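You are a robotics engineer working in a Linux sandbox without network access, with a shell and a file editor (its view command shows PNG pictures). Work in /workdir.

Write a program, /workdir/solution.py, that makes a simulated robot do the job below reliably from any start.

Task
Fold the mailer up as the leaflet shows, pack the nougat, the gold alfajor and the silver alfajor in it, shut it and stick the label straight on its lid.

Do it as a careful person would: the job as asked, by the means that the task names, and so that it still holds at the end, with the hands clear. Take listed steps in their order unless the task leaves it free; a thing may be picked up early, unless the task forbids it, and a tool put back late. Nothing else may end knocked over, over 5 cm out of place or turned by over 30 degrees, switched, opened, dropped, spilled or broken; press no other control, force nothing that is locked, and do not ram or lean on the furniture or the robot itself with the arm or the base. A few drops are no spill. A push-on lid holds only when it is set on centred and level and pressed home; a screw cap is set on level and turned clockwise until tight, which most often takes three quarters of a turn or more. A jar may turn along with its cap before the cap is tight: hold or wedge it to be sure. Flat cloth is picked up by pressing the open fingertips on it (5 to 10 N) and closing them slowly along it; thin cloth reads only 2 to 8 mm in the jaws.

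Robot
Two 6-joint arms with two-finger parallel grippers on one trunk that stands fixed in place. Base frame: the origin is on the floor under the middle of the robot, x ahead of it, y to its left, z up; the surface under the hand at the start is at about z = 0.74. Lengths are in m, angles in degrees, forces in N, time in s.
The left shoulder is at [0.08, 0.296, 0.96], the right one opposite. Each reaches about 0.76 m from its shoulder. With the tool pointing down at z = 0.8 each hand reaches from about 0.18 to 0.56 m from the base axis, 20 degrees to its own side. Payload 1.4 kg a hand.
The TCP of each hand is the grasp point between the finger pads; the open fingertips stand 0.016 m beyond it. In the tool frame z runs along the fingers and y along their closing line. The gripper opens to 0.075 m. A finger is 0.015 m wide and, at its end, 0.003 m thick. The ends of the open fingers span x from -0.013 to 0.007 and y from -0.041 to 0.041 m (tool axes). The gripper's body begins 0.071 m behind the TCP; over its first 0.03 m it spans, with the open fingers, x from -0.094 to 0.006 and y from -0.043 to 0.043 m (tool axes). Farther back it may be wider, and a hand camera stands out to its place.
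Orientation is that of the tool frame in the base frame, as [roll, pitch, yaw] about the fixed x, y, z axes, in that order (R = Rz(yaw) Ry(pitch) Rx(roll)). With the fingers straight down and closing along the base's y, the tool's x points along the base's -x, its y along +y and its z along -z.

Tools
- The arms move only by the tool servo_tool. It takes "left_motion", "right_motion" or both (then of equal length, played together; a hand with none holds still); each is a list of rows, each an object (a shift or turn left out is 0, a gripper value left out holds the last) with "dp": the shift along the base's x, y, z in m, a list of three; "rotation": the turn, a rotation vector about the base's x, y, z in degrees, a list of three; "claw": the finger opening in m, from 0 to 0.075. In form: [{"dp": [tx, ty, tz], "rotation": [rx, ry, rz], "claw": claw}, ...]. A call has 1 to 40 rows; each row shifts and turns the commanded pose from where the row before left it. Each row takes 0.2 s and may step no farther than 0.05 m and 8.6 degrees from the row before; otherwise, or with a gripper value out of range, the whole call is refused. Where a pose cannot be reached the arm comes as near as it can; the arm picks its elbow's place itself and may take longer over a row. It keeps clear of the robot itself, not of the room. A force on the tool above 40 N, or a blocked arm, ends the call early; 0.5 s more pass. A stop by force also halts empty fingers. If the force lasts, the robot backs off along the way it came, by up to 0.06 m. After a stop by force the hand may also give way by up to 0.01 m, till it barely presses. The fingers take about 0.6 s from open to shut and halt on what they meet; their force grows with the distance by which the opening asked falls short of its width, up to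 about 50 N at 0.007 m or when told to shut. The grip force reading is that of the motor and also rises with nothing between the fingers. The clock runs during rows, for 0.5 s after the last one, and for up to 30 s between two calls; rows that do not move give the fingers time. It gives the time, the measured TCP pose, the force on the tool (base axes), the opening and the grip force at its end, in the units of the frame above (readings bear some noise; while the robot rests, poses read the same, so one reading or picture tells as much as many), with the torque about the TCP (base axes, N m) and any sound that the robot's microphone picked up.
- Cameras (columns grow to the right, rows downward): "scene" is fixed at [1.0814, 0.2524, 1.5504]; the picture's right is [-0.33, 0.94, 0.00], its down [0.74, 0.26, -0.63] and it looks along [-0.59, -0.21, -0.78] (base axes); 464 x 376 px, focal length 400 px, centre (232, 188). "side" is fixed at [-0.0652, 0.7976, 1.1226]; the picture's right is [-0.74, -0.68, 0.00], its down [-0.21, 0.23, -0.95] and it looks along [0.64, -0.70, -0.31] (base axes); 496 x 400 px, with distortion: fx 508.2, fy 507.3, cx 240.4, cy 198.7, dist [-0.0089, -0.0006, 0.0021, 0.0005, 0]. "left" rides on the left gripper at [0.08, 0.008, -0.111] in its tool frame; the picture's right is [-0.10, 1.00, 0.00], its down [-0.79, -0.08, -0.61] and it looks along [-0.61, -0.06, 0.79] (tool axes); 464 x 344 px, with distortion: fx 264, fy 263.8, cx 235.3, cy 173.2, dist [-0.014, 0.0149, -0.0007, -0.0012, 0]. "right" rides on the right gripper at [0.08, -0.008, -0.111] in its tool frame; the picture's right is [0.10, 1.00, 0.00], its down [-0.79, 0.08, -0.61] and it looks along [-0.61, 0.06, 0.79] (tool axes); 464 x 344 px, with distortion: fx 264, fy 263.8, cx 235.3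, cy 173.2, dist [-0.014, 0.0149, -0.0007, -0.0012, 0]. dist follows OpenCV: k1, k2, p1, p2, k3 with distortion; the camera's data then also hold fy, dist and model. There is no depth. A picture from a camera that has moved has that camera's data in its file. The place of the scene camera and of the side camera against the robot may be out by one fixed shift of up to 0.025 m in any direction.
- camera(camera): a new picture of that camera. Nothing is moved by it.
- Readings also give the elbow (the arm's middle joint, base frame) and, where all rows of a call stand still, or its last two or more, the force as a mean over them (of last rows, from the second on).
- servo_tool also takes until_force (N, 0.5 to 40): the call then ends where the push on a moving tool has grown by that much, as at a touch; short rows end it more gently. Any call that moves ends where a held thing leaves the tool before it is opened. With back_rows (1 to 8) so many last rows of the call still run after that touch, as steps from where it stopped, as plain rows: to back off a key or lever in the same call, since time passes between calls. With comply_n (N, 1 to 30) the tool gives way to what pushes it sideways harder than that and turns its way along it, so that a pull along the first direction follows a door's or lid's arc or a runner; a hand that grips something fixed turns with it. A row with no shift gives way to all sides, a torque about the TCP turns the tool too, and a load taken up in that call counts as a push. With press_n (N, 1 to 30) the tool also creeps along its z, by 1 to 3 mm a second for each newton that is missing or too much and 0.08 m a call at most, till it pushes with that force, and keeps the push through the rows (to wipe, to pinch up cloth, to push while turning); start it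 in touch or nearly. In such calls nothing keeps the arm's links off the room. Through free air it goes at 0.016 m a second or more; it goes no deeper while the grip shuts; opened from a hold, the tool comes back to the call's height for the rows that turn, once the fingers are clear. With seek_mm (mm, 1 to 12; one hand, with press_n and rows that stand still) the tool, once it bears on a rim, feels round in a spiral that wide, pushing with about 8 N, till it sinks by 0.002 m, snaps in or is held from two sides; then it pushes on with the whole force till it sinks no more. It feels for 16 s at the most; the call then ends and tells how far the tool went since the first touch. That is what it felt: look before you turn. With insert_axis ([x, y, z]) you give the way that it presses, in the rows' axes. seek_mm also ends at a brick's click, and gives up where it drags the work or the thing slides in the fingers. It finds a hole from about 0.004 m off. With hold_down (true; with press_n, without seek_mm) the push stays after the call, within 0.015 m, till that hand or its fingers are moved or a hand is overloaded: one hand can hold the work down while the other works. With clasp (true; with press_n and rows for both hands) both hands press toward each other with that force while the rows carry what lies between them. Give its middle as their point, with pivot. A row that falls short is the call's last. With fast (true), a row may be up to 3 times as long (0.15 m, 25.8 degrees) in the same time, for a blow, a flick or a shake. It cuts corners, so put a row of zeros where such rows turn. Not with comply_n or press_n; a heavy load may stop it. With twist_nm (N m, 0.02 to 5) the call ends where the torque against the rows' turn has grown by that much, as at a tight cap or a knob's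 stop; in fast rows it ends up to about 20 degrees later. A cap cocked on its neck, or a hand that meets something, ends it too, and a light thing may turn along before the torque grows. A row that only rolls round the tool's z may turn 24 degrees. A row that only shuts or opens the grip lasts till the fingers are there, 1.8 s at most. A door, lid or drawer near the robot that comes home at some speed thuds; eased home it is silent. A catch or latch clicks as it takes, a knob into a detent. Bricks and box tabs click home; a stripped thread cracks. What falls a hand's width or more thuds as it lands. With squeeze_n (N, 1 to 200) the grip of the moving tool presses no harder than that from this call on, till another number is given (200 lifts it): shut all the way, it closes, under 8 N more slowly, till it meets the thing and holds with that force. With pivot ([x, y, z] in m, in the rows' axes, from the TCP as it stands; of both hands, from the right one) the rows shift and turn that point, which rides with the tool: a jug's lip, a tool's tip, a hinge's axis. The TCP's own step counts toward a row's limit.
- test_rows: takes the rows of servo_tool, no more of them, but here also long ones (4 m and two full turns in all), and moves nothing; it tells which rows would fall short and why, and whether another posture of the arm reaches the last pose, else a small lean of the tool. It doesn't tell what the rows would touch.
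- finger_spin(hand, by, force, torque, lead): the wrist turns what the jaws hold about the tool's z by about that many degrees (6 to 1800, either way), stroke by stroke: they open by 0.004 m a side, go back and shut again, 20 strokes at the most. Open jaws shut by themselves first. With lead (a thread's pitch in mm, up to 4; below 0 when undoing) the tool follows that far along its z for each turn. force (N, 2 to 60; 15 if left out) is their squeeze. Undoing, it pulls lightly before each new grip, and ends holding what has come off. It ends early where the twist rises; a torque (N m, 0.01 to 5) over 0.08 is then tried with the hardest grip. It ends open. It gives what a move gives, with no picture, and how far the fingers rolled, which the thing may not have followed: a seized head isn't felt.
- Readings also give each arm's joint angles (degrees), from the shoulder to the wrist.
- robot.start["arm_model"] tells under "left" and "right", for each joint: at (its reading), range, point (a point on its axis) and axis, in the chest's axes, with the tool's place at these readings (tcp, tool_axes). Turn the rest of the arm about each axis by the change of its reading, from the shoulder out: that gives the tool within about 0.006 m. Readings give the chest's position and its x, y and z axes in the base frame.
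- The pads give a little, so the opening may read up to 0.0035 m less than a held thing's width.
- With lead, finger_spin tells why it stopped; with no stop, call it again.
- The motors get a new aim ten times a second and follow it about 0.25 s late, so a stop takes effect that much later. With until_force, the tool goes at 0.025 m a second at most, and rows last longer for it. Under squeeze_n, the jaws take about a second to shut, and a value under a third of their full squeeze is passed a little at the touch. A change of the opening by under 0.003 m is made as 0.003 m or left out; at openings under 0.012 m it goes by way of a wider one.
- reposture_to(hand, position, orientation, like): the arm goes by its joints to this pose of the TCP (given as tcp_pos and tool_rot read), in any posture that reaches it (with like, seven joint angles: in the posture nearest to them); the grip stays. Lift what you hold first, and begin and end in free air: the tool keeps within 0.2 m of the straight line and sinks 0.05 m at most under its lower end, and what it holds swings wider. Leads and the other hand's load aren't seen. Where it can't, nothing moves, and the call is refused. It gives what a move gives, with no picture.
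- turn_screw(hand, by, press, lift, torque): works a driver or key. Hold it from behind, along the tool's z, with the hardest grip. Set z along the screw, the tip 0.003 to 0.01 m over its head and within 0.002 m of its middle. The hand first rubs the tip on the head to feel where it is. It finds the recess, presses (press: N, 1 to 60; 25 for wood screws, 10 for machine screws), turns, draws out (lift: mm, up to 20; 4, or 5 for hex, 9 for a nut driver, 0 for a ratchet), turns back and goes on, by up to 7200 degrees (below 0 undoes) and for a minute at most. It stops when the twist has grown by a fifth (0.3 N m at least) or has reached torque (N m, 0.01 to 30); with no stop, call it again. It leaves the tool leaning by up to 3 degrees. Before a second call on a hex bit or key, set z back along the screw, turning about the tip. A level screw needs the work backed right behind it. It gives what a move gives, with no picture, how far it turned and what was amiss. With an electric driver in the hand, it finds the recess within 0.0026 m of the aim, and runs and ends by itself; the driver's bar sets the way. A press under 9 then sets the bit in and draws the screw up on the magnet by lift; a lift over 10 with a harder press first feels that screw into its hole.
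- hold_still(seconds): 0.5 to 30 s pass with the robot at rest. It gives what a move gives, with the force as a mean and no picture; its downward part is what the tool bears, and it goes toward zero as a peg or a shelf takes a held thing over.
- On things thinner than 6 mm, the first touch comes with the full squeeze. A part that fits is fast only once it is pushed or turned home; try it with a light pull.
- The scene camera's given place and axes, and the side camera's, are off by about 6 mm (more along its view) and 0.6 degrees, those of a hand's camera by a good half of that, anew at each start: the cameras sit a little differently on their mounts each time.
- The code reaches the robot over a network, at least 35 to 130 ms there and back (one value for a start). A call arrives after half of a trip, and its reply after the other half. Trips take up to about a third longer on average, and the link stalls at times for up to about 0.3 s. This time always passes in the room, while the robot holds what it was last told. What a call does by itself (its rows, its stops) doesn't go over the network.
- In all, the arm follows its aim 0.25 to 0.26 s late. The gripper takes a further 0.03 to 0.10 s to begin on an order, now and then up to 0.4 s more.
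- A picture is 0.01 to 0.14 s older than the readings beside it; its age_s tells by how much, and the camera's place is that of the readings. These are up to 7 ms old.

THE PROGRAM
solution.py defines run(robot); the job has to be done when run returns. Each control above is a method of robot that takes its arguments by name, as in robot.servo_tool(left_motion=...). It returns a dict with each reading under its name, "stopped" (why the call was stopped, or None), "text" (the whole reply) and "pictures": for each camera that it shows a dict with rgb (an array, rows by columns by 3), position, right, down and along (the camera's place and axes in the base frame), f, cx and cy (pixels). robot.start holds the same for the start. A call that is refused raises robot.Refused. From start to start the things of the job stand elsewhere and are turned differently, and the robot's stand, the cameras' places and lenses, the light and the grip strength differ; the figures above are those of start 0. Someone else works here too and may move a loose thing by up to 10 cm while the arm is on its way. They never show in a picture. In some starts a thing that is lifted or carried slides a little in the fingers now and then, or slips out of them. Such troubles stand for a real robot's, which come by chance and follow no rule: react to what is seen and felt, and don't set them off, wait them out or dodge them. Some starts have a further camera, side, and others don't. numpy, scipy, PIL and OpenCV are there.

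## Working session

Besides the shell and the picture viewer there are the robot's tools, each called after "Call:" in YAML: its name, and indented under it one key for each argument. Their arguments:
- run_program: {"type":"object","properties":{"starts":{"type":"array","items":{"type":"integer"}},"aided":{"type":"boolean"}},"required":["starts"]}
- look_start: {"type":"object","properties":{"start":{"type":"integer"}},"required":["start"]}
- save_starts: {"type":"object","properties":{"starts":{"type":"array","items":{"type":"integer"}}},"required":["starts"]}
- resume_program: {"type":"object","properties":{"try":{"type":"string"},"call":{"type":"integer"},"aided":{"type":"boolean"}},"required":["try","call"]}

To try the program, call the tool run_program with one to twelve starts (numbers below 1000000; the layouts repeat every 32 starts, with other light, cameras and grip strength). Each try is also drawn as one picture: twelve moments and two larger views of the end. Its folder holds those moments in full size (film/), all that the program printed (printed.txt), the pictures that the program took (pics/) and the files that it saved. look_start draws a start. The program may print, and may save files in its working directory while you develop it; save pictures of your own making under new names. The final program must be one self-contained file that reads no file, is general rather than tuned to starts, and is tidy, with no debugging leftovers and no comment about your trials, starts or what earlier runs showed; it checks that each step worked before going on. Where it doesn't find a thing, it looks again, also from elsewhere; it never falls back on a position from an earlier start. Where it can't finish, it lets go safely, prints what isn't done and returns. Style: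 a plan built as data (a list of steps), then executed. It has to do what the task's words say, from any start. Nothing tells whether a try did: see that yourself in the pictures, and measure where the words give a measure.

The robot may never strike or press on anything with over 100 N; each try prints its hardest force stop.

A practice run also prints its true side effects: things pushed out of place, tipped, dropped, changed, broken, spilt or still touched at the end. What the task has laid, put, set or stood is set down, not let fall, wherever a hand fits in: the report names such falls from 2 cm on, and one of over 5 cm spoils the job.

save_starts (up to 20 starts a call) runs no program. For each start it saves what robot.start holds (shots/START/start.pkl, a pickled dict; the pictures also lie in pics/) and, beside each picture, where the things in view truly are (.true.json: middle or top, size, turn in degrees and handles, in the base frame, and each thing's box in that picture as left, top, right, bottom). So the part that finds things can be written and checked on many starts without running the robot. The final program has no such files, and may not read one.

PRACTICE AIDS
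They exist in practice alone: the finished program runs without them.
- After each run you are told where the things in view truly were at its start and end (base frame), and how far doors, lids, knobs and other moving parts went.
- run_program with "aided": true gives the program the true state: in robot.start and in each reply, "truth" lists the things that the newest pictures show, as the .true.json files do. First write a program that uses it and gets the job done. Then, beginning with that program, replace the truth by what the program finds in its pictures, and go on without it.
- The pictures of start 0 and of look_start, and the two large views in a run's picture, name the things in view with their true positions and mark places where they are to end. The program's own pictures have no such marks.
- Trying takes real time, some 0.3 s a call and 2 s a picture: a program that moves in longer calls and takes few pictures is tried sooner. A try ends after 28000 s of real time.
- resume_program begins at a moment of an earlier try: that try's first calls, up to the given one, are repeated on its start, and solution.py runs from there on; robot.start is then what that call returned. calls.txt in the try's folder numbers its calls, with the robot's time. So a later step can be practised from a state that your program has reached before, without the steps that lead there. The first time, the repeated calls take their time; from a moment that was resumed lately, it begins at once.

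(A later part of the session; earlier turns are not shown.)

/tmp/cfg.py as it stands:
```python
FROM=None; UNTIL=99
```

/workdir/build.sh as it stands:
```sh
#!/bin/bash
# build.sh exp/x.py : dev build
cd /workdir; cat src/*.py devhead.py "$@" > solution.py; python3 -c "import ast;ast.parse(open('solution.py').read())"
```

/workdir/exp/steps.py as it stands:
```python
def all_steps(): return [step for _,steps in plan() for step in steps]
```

```bash
cd /workdir && cat > lg.sh <<'E'
#!/bin/bash
# lg.sh RUN FROMSTEP TOSTEP [all]
f=/workdir/runs/$1/log.txt
awk -v a=$2 -v b=$3 '/^STEP /{on=($2>=a && $2<=b)} on' $f | grep -v -E "^== saved|^cut short|^left \[|^right \[|^scene \[|^calibration" | { if [ -z "$4" ]; then grep -v -E "^  (down|press|near|opening|leave|ease|up|dwell|around|shut|fold|roll) "; else cat; fi; } | sed -E 's/ hold (u|v|heading|pitch|roll)=[-0-9.e]+//g; s/  look \[[^]]*\]/ L/; s/ cost [0-9.]+//; s/ (f|Lfe|Rfe|Lbe|Rbe) 8[0-5]\/(8[0-5]|\?)//g; s/ (f|Lfe|Rfe|Lbe|Rbe)8[0-5]//g; s/ Rlidw1 / /; s/, 0\.74[12]\]/]/' | cut -c1-180
E
chmod +x lg.sh; ./lg.sh 073_start173 36 36 all | head -12; echo ==== 168; ./lg.sh 073_start168 35 41 all; echo === 162;  ./lg.sh 073_start162 19 28
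```

```text
STEP 36 Enter
PLAN Enter  [] worst 0.58 1 aim=110 call 494
 L err -0.4 1.7 -1.1 flap 47/? Lo 94/90 Llidw 49/48 Rt 86/89 Rlidw 46/47
  near    l off[ 0 -1 -1] F[0.3 0.4 0.1] r off[1 0 0] F[ 0.1 -0.  0.2] Llidw48 lid-1 Rlidw47 flap46 M[0.444, 0.004] -5
  fold    l off[-3 -7 -1] F[-0.3 0.8 2.8] r off[1 5 1] F[-0.8 -0.6 1.6] Llidw49 lid2 Rlidw49 flap46 M[0.403, 0.02] 1
  lower   l off[-7 -5 -3] F[ 0.6 -0.9 -0.5] r off[-6 4 -5] F[-0.4 -0.  0.3] Llidw52 lid5 Rlidw76 M[0.348, 0.019] 23
  dwell   l off[-8 -5 -3] F[ 0.1 -0.4 -0.5] r off[-7 5 -5] F[-0.7 -0.5 0.2] Llidw52 lid5 Rlidw76 M[0.347, 0.018] 23
  leave   l off[ 0 -1 -1] F[-0.6 1.1 0.4] r off[2 1 1] F[ 0.1 -0.1 0.2] Llidw49 lid2 Rlidw50 M[0.346, 0.018] 23
  relocating [(10, 266), (3, 109), (2, 109)]
 L err -0.8 1.2 -0.4 lid 4/2 flap 46/? Llidw 85/49 Rt 86/89 Rlidw 85/50
PLAN Enter  [] worst 2.24 1 aim=127 call 507
  key leave ['left', 'right'] [(2.24, 2), (1.69, 0), (0.0, 0), (0.0, 0), (0.0, 0), (0.0, 0), (0.0, 0)] []
==== 168
STEP 35 Wings
PLAN Wings  [] worst 0.25 1 left u=0.191 left aim=113 right u=0.191 right aim=116 call 584
 L err -1.2 -0.3 -1.0 flap 47/? Lbe 84/90 Lt 87/85 Li 90/94
  around  l off[1 1 0] F[ 0. -0.4 -0.5] r off[1 1 1] F[ 0.2 -0.  0.5] Li94 Lt85 lid-1 M[0.424, -0.002] -4
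  shut    l off[1 1 0] F[ 0.1 -0.4 -0.8] r off[ 1 -1 1] F[0.1 0.3 0.3] Li94 Llidw1 Lt85 lid-1 M[0.427, -0.001] -5
  opening [0.0019, 0.0019]
  fold    l off[ 3 -1 3] F[-3.5 0.8 1.3] r off[1 0 3] F[ 0.1 -0.1 -0. ] Li94 Llidw85 Lt85 lid-1 Rlidw83 flap45 M[0.429, 0.0] -6
  dwell   l off[ 4 -1 3] F[-2.1 0.2 0.5] r off[1 0 3] F[ 0.7 0.3 -0.3] Li94 Llidw86 Lt85 lid-1 Rlidw84 flap45 M[0.429, 0.0] -6
  ease    l off[3 0 2] F[-0.6 0.2 -0.3] r off[1 0 2] F[ 0.9 1.2 -0.7] Li94 Llidw48 Lt85 Rlidw47 M[0.427, -0.002] -5
  leave   l off[ 2 -1 -1] F[-1.8 1.4 1.1] r off[1 0 3] F[ 2.1 1.8 -1.9] Li94 Llidw48 Lt85 Rlidw47 M[0.427, -0.002] -5
 L err 0.7 -0.3 0.3 flap 45/? Lfe 85/90 Lbe 84/90 Lt 87/85 Li 90/94 Llidw 55/48 Rt 86/90 Rlidw 48/47
STEP 36 Enter
PLAN Enter  [] worst 0.58 1 aim=110 call 599
 L err -0.2 -0.1 0.1 flap 44/? Lbe 83/90 Lt 87/85 Li 91/94 Llidw 55/48 Rt 86/90 Rlidw 46/47
  near    l off[ 0 1 -2] F[-0. -0.1 -0.2] r off[1 0 0] F[ 0.1 -0.1 0.6] Li94 Llidw51 Lt85 Rlidw47 flap45 M[0.427, -0.002] -5
  fold    l off[-1 -4 -1] F[ 0.2 -0.9 -0. ] r off[-3 3 3] F[ 0.7 1.7 -0.4] Li94 Llidw111 Lt85 lid-2 Rlidw108 flap45 M[0.427, -0.002] -5
  lower   l off[-3 -5 -1] F[ 0.3 -1. -1. ] r off[-7 5 0] F[ 0.1 0.3 -0. ] Li94 Llidw118 Lt85 Rlidw119 M[0.422, -0.001] -4
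  dwell   l off[-3 -5 -2] F[-0.6 -0.1 -0.9] r off[-7 5 0] F[-0.4 -0.2 0.1] Li94 Llidw118 Lt85 Rlidw119 M[0.422, -0.001] -4
  leave   l off[ 1 0 -3] F[ 0.2 0.2 -0.2] r off[1 1 2] F[-1.2 -1.7 0.9] Li94 Llidw88 Lt85 Rlidw88 M[0.424, -0.001] -4
 L err -0.3 -1.2 -0.1 lid 33/? flap 43/? Lfe 84/90 Lt 87/85 Li 91/94 Llidw 85/88 Rlidw 85/88
STEP 37 Tuck
PLAN Tuck  ['left', 'right'] worst 0.63 1 v=-0.0179 lean=28.9 pitch=4.59 heading=28 call 612
 L err -1.6 -1.1 0.0 lid 33/33 flap 47/46 Llidw 84/? Rlidw 84/88
  near    r off[2 1 1] F[1.3 0.4 0.3] lid33 Rlidw88 flap46 M[0.424, -0.001] -4
  hold    r off[ 3 -2 -3] F[ -1.  1.1 -11.6] l off[ 1 0 -1] F[-0.2 0.4 0.2] lid45 Rlidw88 flap46 M[0.423, -0.001] -4
  sweep   l off[ 2 2 -5] F[3.4 0.6 2.3] r off[ 4 -1 -4] F[ -1.  0.6 -11.8] lid34 Rlidw88 flap120 M[0.423, -0.001] -4
  settled l off[-3 1 -3] F[0.5 0.7 1.7] r off[ 4 -1 -4] F[ -1.  0.6 -11.9] lid34 Rlidw88 flap117 M[0.423, -0.001] -4
  dipped  l off[16 -2 9] F[ 0.9 -0.4 -0.1] r off[ 4 -1 -4] F[ -0.9  0.6 -11.9] lid35 Rlidw88 flap131 M[0.423, -0.001] -4
  enter   l off[ 4 2 -4] F[-0.5 1.2 5.3] r off[ 0 -5 -3] F[ -1.6  1.4 -15.2] lid65 Rlidw89 flap122 M[0.423, -0.001] -4
  out     l off[ 2 -1 0] F[-1.1 1.  1.8] r off[ 0 -5 -3] F[ -1.7  1.4 -15.1] lid65 Rlidw89 flap106 M[0.423, -0.001] -4
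 L err -1.6 -1.3 1.1 f 94/89 lid 65/65 flap 105/106 Llidw 84/? Rlidw 84/89
  shut    r off[ 1 -4 -4] F[ 0.9  0.8 -11.8] lid92 Rlidw89 flap88 M[0.423, -0.001] -4
  dwell   r off[ 1 -4 -4] F[ 0.9  0.8 -11.7] lid92 Rlidw89 flap88 M[0.423, -0.001] -4
  leave   r off[ 2 0 -1] F[0.8 0.3 1.9] lid92 Rlidw89 flap88 M[0.423, -0.001] -4
 L err -0.1 -1.4 0.1 lid 89/92 Llidw 84/? Rlidw 84/89
STEP 38 Inspect
PLAN Inspect  ['right'] worst 0.00 1 heading=30.5 pitch=9.92 roll=0.0459 call 638
  seek label 0.75 [ 0.515 -0.289] -32 err [-3. -3.] -0
STEP 39 Peel
PLAN Peel label ['right', 1, 0] worst 0.45 1 aim=21.1 dip=25.2 v=-0.00112 slope=20.8 heading=2.82 pitch=9.93 roll=-22 call 643
 L err 0.5 0.5 -0.1 lid 89/92 Llidw 84/? Rlidw 84/89
  opening 0.0003
  lift    r off[0 0 4] F[ 5.  0.8 -2.2] lid92 Rlidw89 flap88 labe[0.501, -0.27, 0.877] M[0.423, -0.001] -4
STEP 40 Stick
PLAN Stick label ['right', 0] worst 0.44 1 slope=20.4 heading=-6.76 pitch=10.7 roll=-12.5 call 652
 L err 1.4 -0.7 -0.5 b 94/? lid 89/92 Lt 87/85 Llidw 84/? Rlidw 84/89
  seek label 0.48 [ 0.425 -0.023] -1 err [-4. -2.] 2
  near    r off[-1 2 3] F[ 0.9 0.2 -0.4] l off[ 2 -1 -2] F[0. 0.2 1.1] lid92 Rlidw89 flap88 labe[0.432, -0.019, 0.844] M[0.423, -0.001] -4
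  lay     r off[0 1 3] F[ 0. -0.3 -0.1] lid92 Rlidw89 flap88 labe[0.433, -0.02, 0.832] M[0.423, -0.001] -4
  press   l off[-2 -1 0] F[ 0.6 0.1 -5.7] lid92 Rlidw89 flap88 labe[0.431, -0.021, 0.83] M[0.423, -0.001] -4
  loose   r off[1 3 4] F[0.2 0.1 0. ] lid92 Rlidw89 flap88 labe[0.434, -0.021, 0.834] M[0.424, -0.001] -4
  out     r off[1 0 5] F[-1.8 -1.7 0.6] lid92 Rlidw89 flap88 labe[0.427, -0.02, 0.817] M[0.424, -0.001] -4
  leave   l off[ 3 1 -1] F[ 0.5 -0.3 1.4] lid92 Rlidw89 flap88 labe[0.427, -0.02, 0.814] M[0.424, -0.001] -4
STEP 41 Smooth
PLAN Smooth label ['left'] worst 0.00 1 heading=29.7 pitch=12.1 roll=-7.83 call 670
 L err -0.0 -0.6 -0.4 lid 88/92 Lt 86/85 Llidw 84/? Rt 86/90 Rlidw 84/89
  seek label 0.83 [ 0.429 -0.029] -7 err [-0. -4.] -0
  dab     l off[ 2 -1 -1] F[0.5 0.1 1.6] Lt85 lid92 Rlidw89 flap88 labe[0.427, -0.021, 0.814] M[0.424, -0.001] -4
   label {'centre': [0.427, -0.021, 0.814], 'size': [0.055, 0.085, 0.0], 'yaw': -96.0, 'tilt': 3, 'foot_top_z': [0.812, 0.816]} [0.0, 0.0086]
=== 162
STEP 19 Roll
PLAN Roll  ['left', 30] worst 0.87 3 low u=0.0137 u=0.025 low pitch=25 pitch=47 low roll=46.3 roll=48.8 call 397
  relocating [(62, 144), (57, 135), (17, 112)]
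 L err -0.3 2.5 -0.8 Lbe 86/?
  tip under lift push roll l off[-3 0 -2] F[ 2.4 1.3 -3.1] r off[ 0 0 -2] F[-0.5 0.2 -9.1] Li46 Lt98 M[0.411, 0.193] 9
  close shut l off[ -8 -2 -11] F[-3.1 1.8 7.4] Li67 Llidw1 Lt96 M[0.407, 0.198, 0.744] 10
  sq 0.0194 8 l off[ -8 -2 -10] F[-2.6 1.6 6.7] Li67 Llidw1 Lt96 M[0.407, 0.198, 0.744] 10
  close shut l off[-10  3 -14] F[-4.7 1.2 9.9] Li81 Lt86 M[0.403, 0.204, 0.746] 11
  sq 0.0190 6 l off[-10  3 -14] F[-4.4 1.2 9.7] Li81 Lt86 M[0.403, 0.204, 0.746] 11
  close shut l off[ -9  5 -14] F[-3.8 -0.  9.3] Li99 Lt74 M[0.402, 0.205, 0.747] 12
  sq 0.0146 6 l off[ -9  5 -14] F[-3.7 0.  9.2] Li99 Lt74 M[0.402, 0.205, 0.747] 12
  close shut l off[ -9  5 -12] F[-3.6 -0.3 8. ] Li105 Llidw1 Lt70 M[0.401, 0.205, 0.746] 12
  sq 0.0122 7 l off[ -9  6 -12] F[-3. -0.4 7.2] Li106 Llidw1 Lt70 M[0.401, 0.205, 0.746] 12
  close shut l off[ -8  6 -12] F[-3.2 -0.4 7.5] Li110 Llidw1 Lt70 M[0.401, 0.204, 0.746] 12
  sq 0.0096 8 l off[ -8  7 -12] F[-3. -0.4 7.5] Li110 Llidw1 Lt70 M[0.401, 0.204, 0.746] 12
   [422 servo_tool] heard: click, click
  home    l off[-15 11 -10] F[ 6.8 -1.3 -25.8]  M[0.402, 0.202] 11
 L err -0.6 -0.7 0.3
STEP 20 Shift
shift 72.9 0.7 [ 0.42  0.02 -4.  ]
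  relocating [(64, 100), (16, 27), (26, 114)]
 L err -3.1 2.0 0.1
shift 0.4 0.7 [ 0.42  0.02 -4.  ]
STEP 21 Release
  release r off[5 4 2] F[-0.6 0.1 1. ]  M[0.425, 0.02] -4
 L err 6.0 -1.9 0.9
STEP 22 Drag
PLAN Pick nougat ['left'] worst 49.62 1 turn=-3.25 pitch=38 call 440
  key lift ['left'] [(49.62, 2), (0.0, 0), (0.0, 0)] []
PLAN Drag nougat ['left'] worst 0.00 1 turn=95 lean=35 call 440
  seek nougat 0.60 [0.731 0.372] -69 err [7. 4.] 1
  drag    l off[-2 -1 -1] F[-0.7 -0.1 -4.3]  noug[0.606, 0.375, 0.748] M[0.425, 0.02] -4
  seek nougat 0.65 [0.621 0.365] -60 err [5. 1.] 0
PLAN Pick nougat ['left'] worst 3.50 1 turn=-106 pitch=38 call 454
  key lift ['left'] [(3.5, 2), (0.0, 0), (0.0, 0)] []
PLAN Drag nougat ['left'] worst 0.00 1 turn=-13.9 lean=35 call 454
  seek nougat 0.57 [0.622 0.362] -60 err [ 7. -2.] 0
  drag    l off[-5 0 -2] F[-1.2 -0.4 -4.1]  noug[0.486, 0.371, 0.748] M[0.425, 0.02] -4
  seek nougat 0.54 [0.498 0.363] -62 err [2. 0.] -1
PLAN Pick nougat ['left'] worst 0.00 1 turn=-73.5 pitch=34 call 467
STEP 23 Pick
PLAN Pick nougat ['left'] worst 0.00 1 turn=-50.8 pitch=34 call 467
  seek nougat 0.57 [0.497 0.364] -62 err [1. 1.] -1
  lift    l off[-2 0 0] F[ 0.1 -0.4 0. ]  noug[0.484, 0.372, 0.851] M[0.425, 0.02] -4
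STEP 24 Put
PLAN Put nougat ['left'] worst 0.85 1 heading=0.75 pitch=36.6 roll=-9.99 call 475
 L err 0.9 -1.1 0.5
  set     l off[-4 5 -3] F[ 0.3 -0.5 -0.4]  noug[0.426, -0.011, 0.754] M[0.425, 0.02] -4
STEP 25 Drag
PLAN Pick gold alfajor ['right'] worst 0.00 1 turn=68 pitch=34 call 485
STEP 26 Pick
PLAN Pick gold alfajor ['right'] worst 0.00 1 turn=35.7 pitch=34 call 485
  seek gold alfajor 0.54 [ 0.451 -0.321] 0 err [3. 0.] 0
PLAN Pick gold alfajor ['right'] worst 0.00 1 turn=38.4 pitch=34 call 496
  seek gold alfajor 0.00 [ 0.423 -0.301] 0 err [-14.  73.] 0
  seek gold alfajor 0.67 [ 0.441 -0.375] 0 err [ 4. -2.] 0
PLAN Pick gold alfajor ['right'] worst 0.00 1 turn=-18.7 pitch=34 call 518
  seek gold alfajor 0.64 [ 0.439 -0.374] 0 err [ 2. -1.] 0
  lift    r off[0 2 0] F[ 0.2 -0.  0.4]  gold[0.442, -0.365, 0.848] M[0.425, 0.02] -4
STEP 27 Put
PLAN Put gold alfajor ['right'] worst 0.73 1 heading=0.256 pitch=37.5 roll=6.62 call 528
 L err 1.5 -0.0 0.8
  set     r off[ 0 -1 -1] F[ 0.1 -0.  0.5]  gold[0.431, 0.042, 0.757] M[0.425, 0.02] -4
STEP 28 Drag
PLAN Pick silver alfajor ['right'] worst 1.24 1 turn=-26.9 pitch=35.7 call 538
  key start ['right'] [(0.0, 0), (0.0, 0), (1.24, 52)] ['r:right wing root']
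  key near ['right'] [(0.0, 0), (0.0, 0), (1.24, 52)] ['r:right wing root']
  key around ['right'] [(0.0, 0), (0.0, 0), (1.21, 41)] ['r:label feeder']
  key lift ['right'] [(0.0, 0), (0.0, 0), (1.2, 53)] ['r:right outer']
  key lift ['right'] [(0.33, 2), (0.0, 0), (1.23, 52)] ['r:right wing']
PLAN Drag silver alfajor ['right'] worst 1.17 1 turn=-69.5 lean=26.3 call 538
  key drag ['right'] [(0.0, 0), (0.0, 0), (1.17, 50)] ['r:lid']
  key leave ['right'] [(0.0, 0), (0.0, 0), (1.17, 50)] ['r:lid']
  key leave ['right'] [(0.0, 0), (0.0, 0), (1.17, 51)] ['r:flap']
  seek silver alfajor 0.52 [ 0.647 -0.104] 0 err [5. 0.] -0
  drag    r off[-4 -1 -2] F[-0.7 1.2 -4.2] lid2 silv[0.553, -0.02, 0.749] M[0.372, 0.037] 4
  seek silver alfajor 0.30 [ 0.557 -0.028] 0 err [3. 1.] -0
  seek silver alfajor 0.46 [ 0.56  -0.029] 0 err [6. 0.] -0
PLAN Pick silver alfajor ['right'] worst 1.37 1 turn=34.8 pitch=24.9 call 569
  key around ['right'] [(0.0, 0), (0.0, 0), (1.37, 52)] ['r:label feeder']
PLAN Drag silver alfajor ['right'] worst 1.43 1 turn=-38.1 lean=28.3 call 569
  key drag ['right'] [(0.0, 0), (0.0, 0), (1.42, 53)] ['r:lid']
  key leave ['right'] [(0.0, 0), (0.0, 0), (1.42, 53)] ['r:lid']
  key leave ['right'] [(0.13, 2), (0.0, 0), (1.43, 53)] ['r:lid']
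PLAN Drag silver alfajor ['right'] worst 1.43 1 turn=-37.7 lean=28.3 call 569
  key drag ['right'] [(0.0, 0), (0.0, 0), (1.42, 53)] ['r:lid']
  key leave ['right'] [(0.0, 0), (0.0, 0), (1.42, 53)] ['r:lid']
  key leave ['right'] [(0.18, 2), (0.0, 0), (1.43, 53)] ['r:lid']
UNFINISHED 28 the hands cannot get at it
   label {'centre': [0.478, -0.16, 0.815], 'size': [0.055, 0.085, 0.0], 'yaw': -104.0, 'tilt': 0, 'foot_top_z': [0.814, 0.816]} [0.0, 0.0]
```

```bash
cd /workdir; ls; wc -l src/*.py; cat go.sh; cat lg.sh
```

```text
build.sh
dev.py
devhead.py
exp
go.sh
lay.py
lg.sh
mont.py
pics
runs
seq.py
shots
solution.py
src
start0
up.py
v
   190 src/a_geom.py
   143 src/b_model.py
   332 src/c_vision.py
   149 src/c_wares.py
   301 src/d_robot.py
    91 src/e_calib.py
   186 src/f_plan.py
   254 src/g_job.py
   497 src/h_fold.py
   143 src/i_pack.py
   248 src/j_shut.py
   193 src/k_label.py
    98 src/m_plan.py
  2825 total
#!/bin/bash
# go.sh UNTIL [RUN STATE] : build the driver
cd /workdir
if [ -z "$2" ]; then echo "FROM=None; UNTIL=$1" > /tmp/cfg.py; else echo "FROM=('$2','$3'); UNTIL=$1" > /tmp/cfg.py; grep -H "== saved $3 " runs/$2_start*/log.txt; fi
echo "$EXTRA" >> /tmp/cfg.py
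./build.sh exp/steps.py /tmp/cfg.py exp/drive.py
#!/bin/bash
# lg.sh RUN FROMSTEP TOSTEP [all]
f=/workdir/runs/$1/log.txt
awk -v a=$2 -v b=$3 '/^STEP /{on=($2>=a && $2<=b)} on' $f | grep -v -E "^== saved|^cut short|^left \[|^right \[|^scene \[|^calibration" | { if [ -z "$4" ]; then grep -v -E "^  (down|press|near|opening|leave|ease|up|dwell|around|shut|fold|roll) "; else cat; fi; } | sed -E 's/ hold (u|v|heading|pitch|roll)=[-0-9.e]+//g; s/  look \[[^]]*\]/ L/; s/ cost [0-9.]+//; s/ (f|Lfe|Rfe|Lbe|Rbe) 8[0-5]\/(8[0-5]|\?)//g; s/ (f|Lfe|Rfe|Lbe|Rbe)8[0-5]//g; s/ Rlidw1 / /; s/, 0\.74[12]\]/]/' | cut -c1-180
```

```bash
cd /workdir; cat src/a_geom.py src/b_model.py
```

```text
import copy
import itertools
import math
from collections import namedtuple

import cv2
import numpy as np
from scipy.ndimage import maximum_filter, uniform_filter
from scipy.optimize import least_squares
from scipy.spatial.transform import Rotation

# ---------------------------------------------------------------- geometry

EX, EY, EZ = np.eye(3)


def vec(*a):
    return np.array(a, float)


def unit(v):
    v = np.asarray(v, float)
    return v / max(np.linalg.norm(v), 1e-12)


def skew(v):
    return np.array([[0, -v[2], v[1]], [v[2], 0, -v[0]], [-v[1], v[0], 0]])


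def rot_exp(v):
    """Rotation matrix of a rotation vector in radians."""
    angle = math.sqrt(v[0] * v[0] + v[1] * v[1] + v[2] * v[2])
    if angle < 1e-12:
        return np.eye(3)
    k = skew(v) / angle
    return np.eye(3) + math.sin(angle) * k + (1 - math.cos(angle)) * (k @ k)


def rot_log(r):
    return cv2.Rodrigues(np.ascontiguousarray(r))[0].ravel() if np.trace(r) < 2.99 else \
        0.5 * vec(r[2, 1] - r[1, 2], r[0, 2] - r[2, 0], r[1, 0] - r[0, 1])


def rot(axis, degrees):
    """Rotation about an axis, or an array of them for an array of angles."""
    k, angle = skew(unit(axis)), np.radians(degrees)[..., None, None]
    return np.eye(3) + np.sin(angle) * k + (1 - np.cos(angle)) * (k @ k)


def turned(r, v):
    return (r @ np.asarray(v, float)[..., None])[..., 0]


def pose(p=(0, 0, 0), r=np.eye(3)):
    """A pose from a place and axes, or an array of poses from arrays of them."""
    p = np.asarray(p, float)
    t = np.zeros(np.broadcast_shapes(p.shape[:-1], r.shape[:-2]) + (4, 4))
    t[..., :3, :3], t[..., :3, 3], t[..., 3, 3] = r, p, 1
    return t


def inv(t):
    return pose(-t[:3, :3].T @ t[:3, 3], t[:3, :3].T)


def apply(t, points):
    return np.asarray(points, float) @ t[:3, :3].T + t[:3, 3]


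def turn_about(point, axis, degrees):
    r = rot(axis, degrees)
    return pose(point - turned(r, point), r)


def gap(a, b):
    """Shift and rotation vector that lead from pose a to pose b."""
    return np.r_[b[:3, 3] - a[:3, 3], rot_log(b[:3, :3] @ a[:3, :3].T)]


def nudge(t, d):
    return pose(t[:3, 3] + d[:3], rot_exp(d[3:]) @ t[:3, :3])


def yaw_of(t):
    return math.degrees(math.atan2(t[1, 0], t[0, 0]))


def wrap(degrees, period=360.0):
    return (degrees + period / 2) % period - period / 2


DOWN = np.diag([-1.0, 1.0, -1.0])


class Chain:
    """Kinematics of one arm, from the model that the robot gives; angles in radians."""

    JOINTS = [0, 1, 3, 4, 5, 6]

    def __init__(self, model, chest):
        self.at = np.radians(model["at"])[self.JOINTS]
        self.low, self.high = np.radians(model["range"])[self.JOINTS].T
        self.points = np.array(model["point"])[self.JOINTS] + chest
        self.axes = np.array([unit(a) for a in np.array(model["axis"])[self.JOINTS]])
        u, _, vt = np.linalg.svd(np.array(model["tool_axes"]).T)
        self.tool = pose(np.array(model["tcp"]) + chest, u @ vt)
        wrist = self.points[5] + self.axes[5] * ((self.points[4] - self.points[5]) @ self.axes[5])
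        self.wrist = apply(inv(self.tool), wrist)
        self.bones = np.linalg.norm(np.diff([*self.points[1:4], wrist], axis=0), axis=1)
        self.sense = np.where([1, 0, 0, 0, 1, 1], -self.axes[0, 2], 1)
        self.zero = np.zeros(6)
        self.zero = self.at - self.postures(self.tool)[0]

    def postures(self, tools):
        """Joint angles for an array of poses, with the places of shoulder, elbow and both wrist motors.
        Beyond the arm's reach the elbow's angle goes on falling."""
        x, y, z = np.moveaxis(tools[..., :3, :3], -1, 0)
        wrist = tools[..., :3, 3] + turned(tools[..., :3, :3], self.wrist)
        azimuth = np.arctan2(wrist[..., 1] - self.points[0, 1], wrist[..., 0] - self.points[0, 0])
        ahead = np.stack([np.cos(azimuth), np.sin(azimuth), 0 * azimuth], -1)
        aside = np.cross(EZ, ahead)
        pitch = np.arctan2((z * ahead).sum(-1), -z[..., 2])
        along = ahead * np.sin(pitch)[..., None] - EZ * np.cos(pitch)[..., None]
        shoulder = self.points[0] * (1, 1, 0) + EZ * self.points[1, 2] + ahead * np.linalg.norm((self.points[1] - self.points[0])[:2])
        upper, fore, short = self.bones
        span = wrist - short * along - shoulder
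        cosine = ((span ** 2).sum(-1) - upper ** 2 - fore ** 2) / (2 * upper * fore)
        bend = np.arccos(np.clip(cosine, -1, 1))
        rise = np.arctan2((span * ahead).sum(-1), span[..., 2]) - np.arctan2(fore * np.sin(bend), upper + fore * np.cos(bend))
        elbow = shoulder + upper * (ahead * np.sin(rise)[..., None] + EZ * np.cos(rise)[..., None])
        fifth = np.cross(along, aside)
        q = np.stack([-azimuth, rise, bend - 6 * np.maximum(cosine - 1, 0), np.pi - pitch - rise - bend,
                      np.arcsin(np.clip((z * aside).sum(-1), -1, 1)), np.arctan2(-(fifth * y).sum(-1), -(fifth * x).sum(-1))], -1)
        return q * self.sense + self.zero, np.stack([shoulder, elbow, shoulder + span, wrist + 0.075 * fifth], -2)

    def tools(self, q):
        """The tool's poses for an array of joint angles."""
        out = self.tool
        for i in reversed(range(6)):
            out = turn_about(self.points[i], self.axes[i], np.degrees(q[..., i] - self.at[i])) @ out
        return out

    def frames(self, q):
        """Point and axis of each joint, and the tool's pose."""
        r, t = np.eye(3), np.zeros(3)
        points, axes = np.empty((6, 3)), np.empty((6, 3))
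        for i in range(6):
            points[i], axes[i] = r @ self.points[i] + t, r @ self.axes[i]
            step = rot_exp(self.axes[i] * (q[i] - self.at[i]))
            t = t + r @ (self.points[i] - step @ self.points[i])
            r = r @ step
        return points, axes, pose(t, r) @ self.tool

    def forward(self, q):
        return self.frames(q)[2]

    def jacobian(self, q):
        points, axes, tool = self.frames(q)
        return np.vstack([np.cross(axes, tool[:3, 3] - points).T, axes.T]), tool

    def load(self, q):
        """The torque of the arm's own weight about each joint, in N m."""
        points, axes, tool = self.frames(q)
        centres = [(points[1] + points[2]) / 2, (points[2] + points[3]) / 2, points[4], points[5], apply(tool, (-0.04, 0, -0.1))]
        weights = 9.81 * vec(1.47, 0.98, 0.47, 0.4, 0.7)
        torque = np.zeros(6)
        for j in range(1, 6):
            arm = weights[j - 1:] @ (centres[j - 1:] - points[j])
            torque[j] = arm[0] * axes[j, 1] - arm[1] * axes[j, 0]
        return torque

    def inverse(self, target, q, limits=(-np.inf, np.inf), rounds=40):
        """Joint angles nearest to the target pose, and what is left of the way in m."""
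        weight = vec(1, 1, 1, 0.2, 0.2, 0.2)
        q = np.array(q, float)
        for _ in range(rounds):
            jac, tool = self.jacobian(q)
            error = gap(tool, target) * weight
            if np.linalg.norm(error) < 2e-5:
                break
            jac = jac * weight[:, None]
            step = np.linalg.solve(jac.T @ jac + 1e-4 * np.eye(6), jac.T @ error)
            pinned = (q + step < limits[0]) & (q <= limits[0]) | (q + step > limits[1]) & (q >= limits[1])
            if pinned.any():
                jac = jac * ~pinned
                step = np.linalg.solve(jac.T @ jac + 1e-4 * np.eye(6), jac.T @ error)
            q = np.clip(q + step / max(1.0, np.abs(step).max() / 0.4), *limits)
            if np.abs(step).max() < 1e-5:
                break
        return q, float(np.linalg.norm(error))


# ---------------------------------------------------------------- the mailer's shape
# Its frame: origin in the middle of the base, x toward the lid, y to the left, z up.

CARD = 0.003
HALF_DEPTH, HALF_WIDTH, HEIGHT = 0.054, 0.0833, 0.0727
LID_HINGE, FLAP_HINGE = HALF_DEPTH + HEIGHT, 0.2311
SIDES = {"left": 1, "right": -1}


def blank_panels():
    """Each panel of the flat blank: parent, a point of its crease, the way it extends, outline."""

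    def mirrored(half):
        return half + [(u, -v) for u, v in reversed(half) if v]

    slot = [(0.0175, 0.074), (0.0395, 0.074), (0.0395, 0.0785), (0.0175, 0.0785)]
    ear = [(0.0565, 0.080), (0.1245, 0.080), (0.1228, 0.105), (0.110, 0.1288), (0.061, 0.1288), (0.0572, 0.125)]
    inner = [(0.052, 0.1631), (0.0505, 0.2335), (0.038, 0.2335), (0.037, 0.2375), (0.020, 0.2375), (0.019, 0.2335)]
    wing = [(0.128, 0.0723), (0.226, 0.0723), (0.203, 0.135), (0.173, 0.135), (0.160, 0.126), (0.148, 0.114),
            (0.139, 0.102), (0.133, 0.090)]
    panels = {
        "base": (None, (0, 0), (1, 0), mirrored([(-HALF_DEPTH, HALF_WIDTH), (HALF_DEPTH, HALF_WIDTH)])),
        "front": ("base", (-HALF_DEPTH, 0), (-1, 0), mirrored(
            [(-0.1155, 0), (-0.1185, 0.0078), (-0.1264, 0.011), (-0.1264, 0.080), (-HALF_DEPTH, 0.080)])),
        "back": ("base", (HALF_DEPTH, 0), (1, 0), mirrored([(HALF_DEPTH, 0.080), (LID_HINGE, 0.080)])),
        "lid": ("back", (LID_HINGE, 0), (1, 0), mirrored([(LID_HINGE, 0.0723), (FLAP_HINGE, 0.0723)])),
        "flap": ("lid", (FLAP_HINGE, 0), (1, 0), mirrored(
            [(FLAP_HINGE, 0.0665), (0.278, 0.0665), (0.288, 0.0638), (0.295, 0.0565), (0.2977, 0.0465)])),
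    }
    holes = []
    for side, s in SIDES.items():
        parts = {
            "front ear": ("front", 0.080, [(-u, v) for u, v in ear]),
            "back ear": ("back", 0.080, ear),
            "outer": ("base", HALF_WIDTH, [(-0.0555, HALF_WIDTH), (0.0555, HALF_WIDTH), (0.0555, 0.1563), (-0.0555, 0.1563)]),
            "top": (side + " outer", 0.1563, [(-0.052, 0.1563), (0.052, 0.1563), (0.052, 0.1631), (-0.052, 0.1631)]),
            "inner": (side + " top", 0.1631, inner + [(-u, v) for u, v in reversed(inner)]),
            "wing": ("lid", 0.0723, wing),
        }
        for part, (parent, crease, outline) in parts.items():
            panels[side + " " + part] = (parent, (0, s * crease), (0, s), [(u, s * v) for u, v in outline])
        holes += [[(k * u, s * v) for u, v in slot] for k in (1, -1)]
    return panels, holes


PANELS, SLOTS = blank_panels()
NAMES = list(PANELS)
INDEX = {name: i for i, name in enumerate(NAMES)}
PARENT = [INDEX.get(PANELS[n][0], -1) for n in NAMES]
OUTLINES = [np.array([corner + (0,) for corner in PANELS[n][3]], float) for n in NAMES]
CREASE_POINT = np.array([PANELS[n][1] + (0,) for n in NAMES], float)
CREASE_AXIS = np.array([np.cross(PANELS[n][2] + (0,), EZ) for n in NAMES])


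def carried_by():
    """[i, j] tells whether folding crease j moves panel i."""
    table = np.zeros((len(NAMES), len(NAMES)), bool)
    for i in range(len(NAMES)):
        j = i
        while j > 0:
            table[i, j] = True
            j = PARENT[j]
    return table


CARRIED = carried_by()
MAP_ORIGIN, MAP_STEP = vec(-0.135, -0.245), 0.0005


def panel_map():
    """The flat blank as a raster of panel numbers, -1 beside it."""
    image = np.full((981, 881), 255, np.uint8)
    for value, outline in [(i, PANELS[n][3]) for i, n in enumerate(NAMES)] + [(255, s) for s in SLOTS]:
        cv2.fillPoly(image, [np.round((np.array(outline) - MAP_ORIGIN) / MAP_STEP * 8).astype(np.int32)], value, shift=3)
    return image.astype(np.int8)


PANEL_MAP = panel_map()


def outline_samples(step=0.004):
    """Points along every panel's outline: panel number, point and outward normal in the flat blank."""
    owner, points, normals = [], [], []
    for i, outline, inward in [(i, PANELS[n][3], 1) for i, n in enumerate(NAMES)] + [(0, s, -1) for s in SLOTS]:
        corners = np.array(outline)
        following = np.roll(corners, -1, 0)
        sense = inward * np.sign(np.sum(corners[:, 0] * following[:, 1] - corners[:, 1] * following[:, 0]))
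        for a, b in zip(corners, following):
            count = int(np.linalg.norm(b - a) / step)
            along = unit(b - a)
            for k in range(count):
                owner.append(i)
                points.append([*(a + (b - a) * (k + 0.5) / count), 0])
                normals.append([sense * along[1], -sense * along[0], 0])
    return np.array(owner), np.array(points), np.array(normals)


EDGE_OWNER, EDGE_POINT, EDGE_NORMAL = outline_samples()


class Mailer:
    """Where the mailer is and how far each crease is folded, in degrees."""

    def __init__(self, frame, angles=None):
        self.frame = frame
        self.angles = np.zeros(len(NAMES)) if angles is None else np.array(angles, float)

    def __getitem__(self, name):
        return self.angles[INDEX[name]]

    def folded(self, changes):
        other = Mailer(self.frame.copy(), self.angles)
        for name, angle in changes.items():
            other.angles[INDEX[name]] = angle
        return other

    def moved(self, motion):
        return Mailer(motion @ self.frame, self.angles)

    def poses(self):
        """For each panel, the transform from the flat blank into the base frame."""
        out = [self.frame]
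        for i in range(1, len(NAMES)):
            out.append(out[PARENT[i]] @ turn_about(CREASE_POINT[i], CREASE_AXIS[i], self.angles[i]))
        return np.array(out)

    def point(self, panel, u, v, w=0.0):
        return apply(self.poses()[INDEX[panel]], (u, v, w))


def cast(poses, eye, targets):
    """For rays from the eye through the targets: the first panel met (-1 for none) and how far along."""
    first, reach = np.full(len(targets), -1), np.full(len(targets), np.inf)
    for i, panel in enumerate(poses):
        origin = (eye - panel[:3, 3]) @ panel[:3, :3]
        rays = (targets - eye) @ panel[:3, :3]
        t = -origin[2] / np.where(np.abs(rays[:, 2]) < 1e-9, 1e-9, rays[:, 2])
        cell = np.clip(np.round((origin[:2] + t[:, None] * rays[:, :2] - MAP_ORIGIN) / MAP_STEP), 0, (880, 980)).astype(int)
        hit = (PANEL_MAP[cell[:, 1], cell[:, 0]] == i) & (t > 0) & (t < reach)
        first[hit], reach[hit] = i, t[hit]
    return first, reach
```

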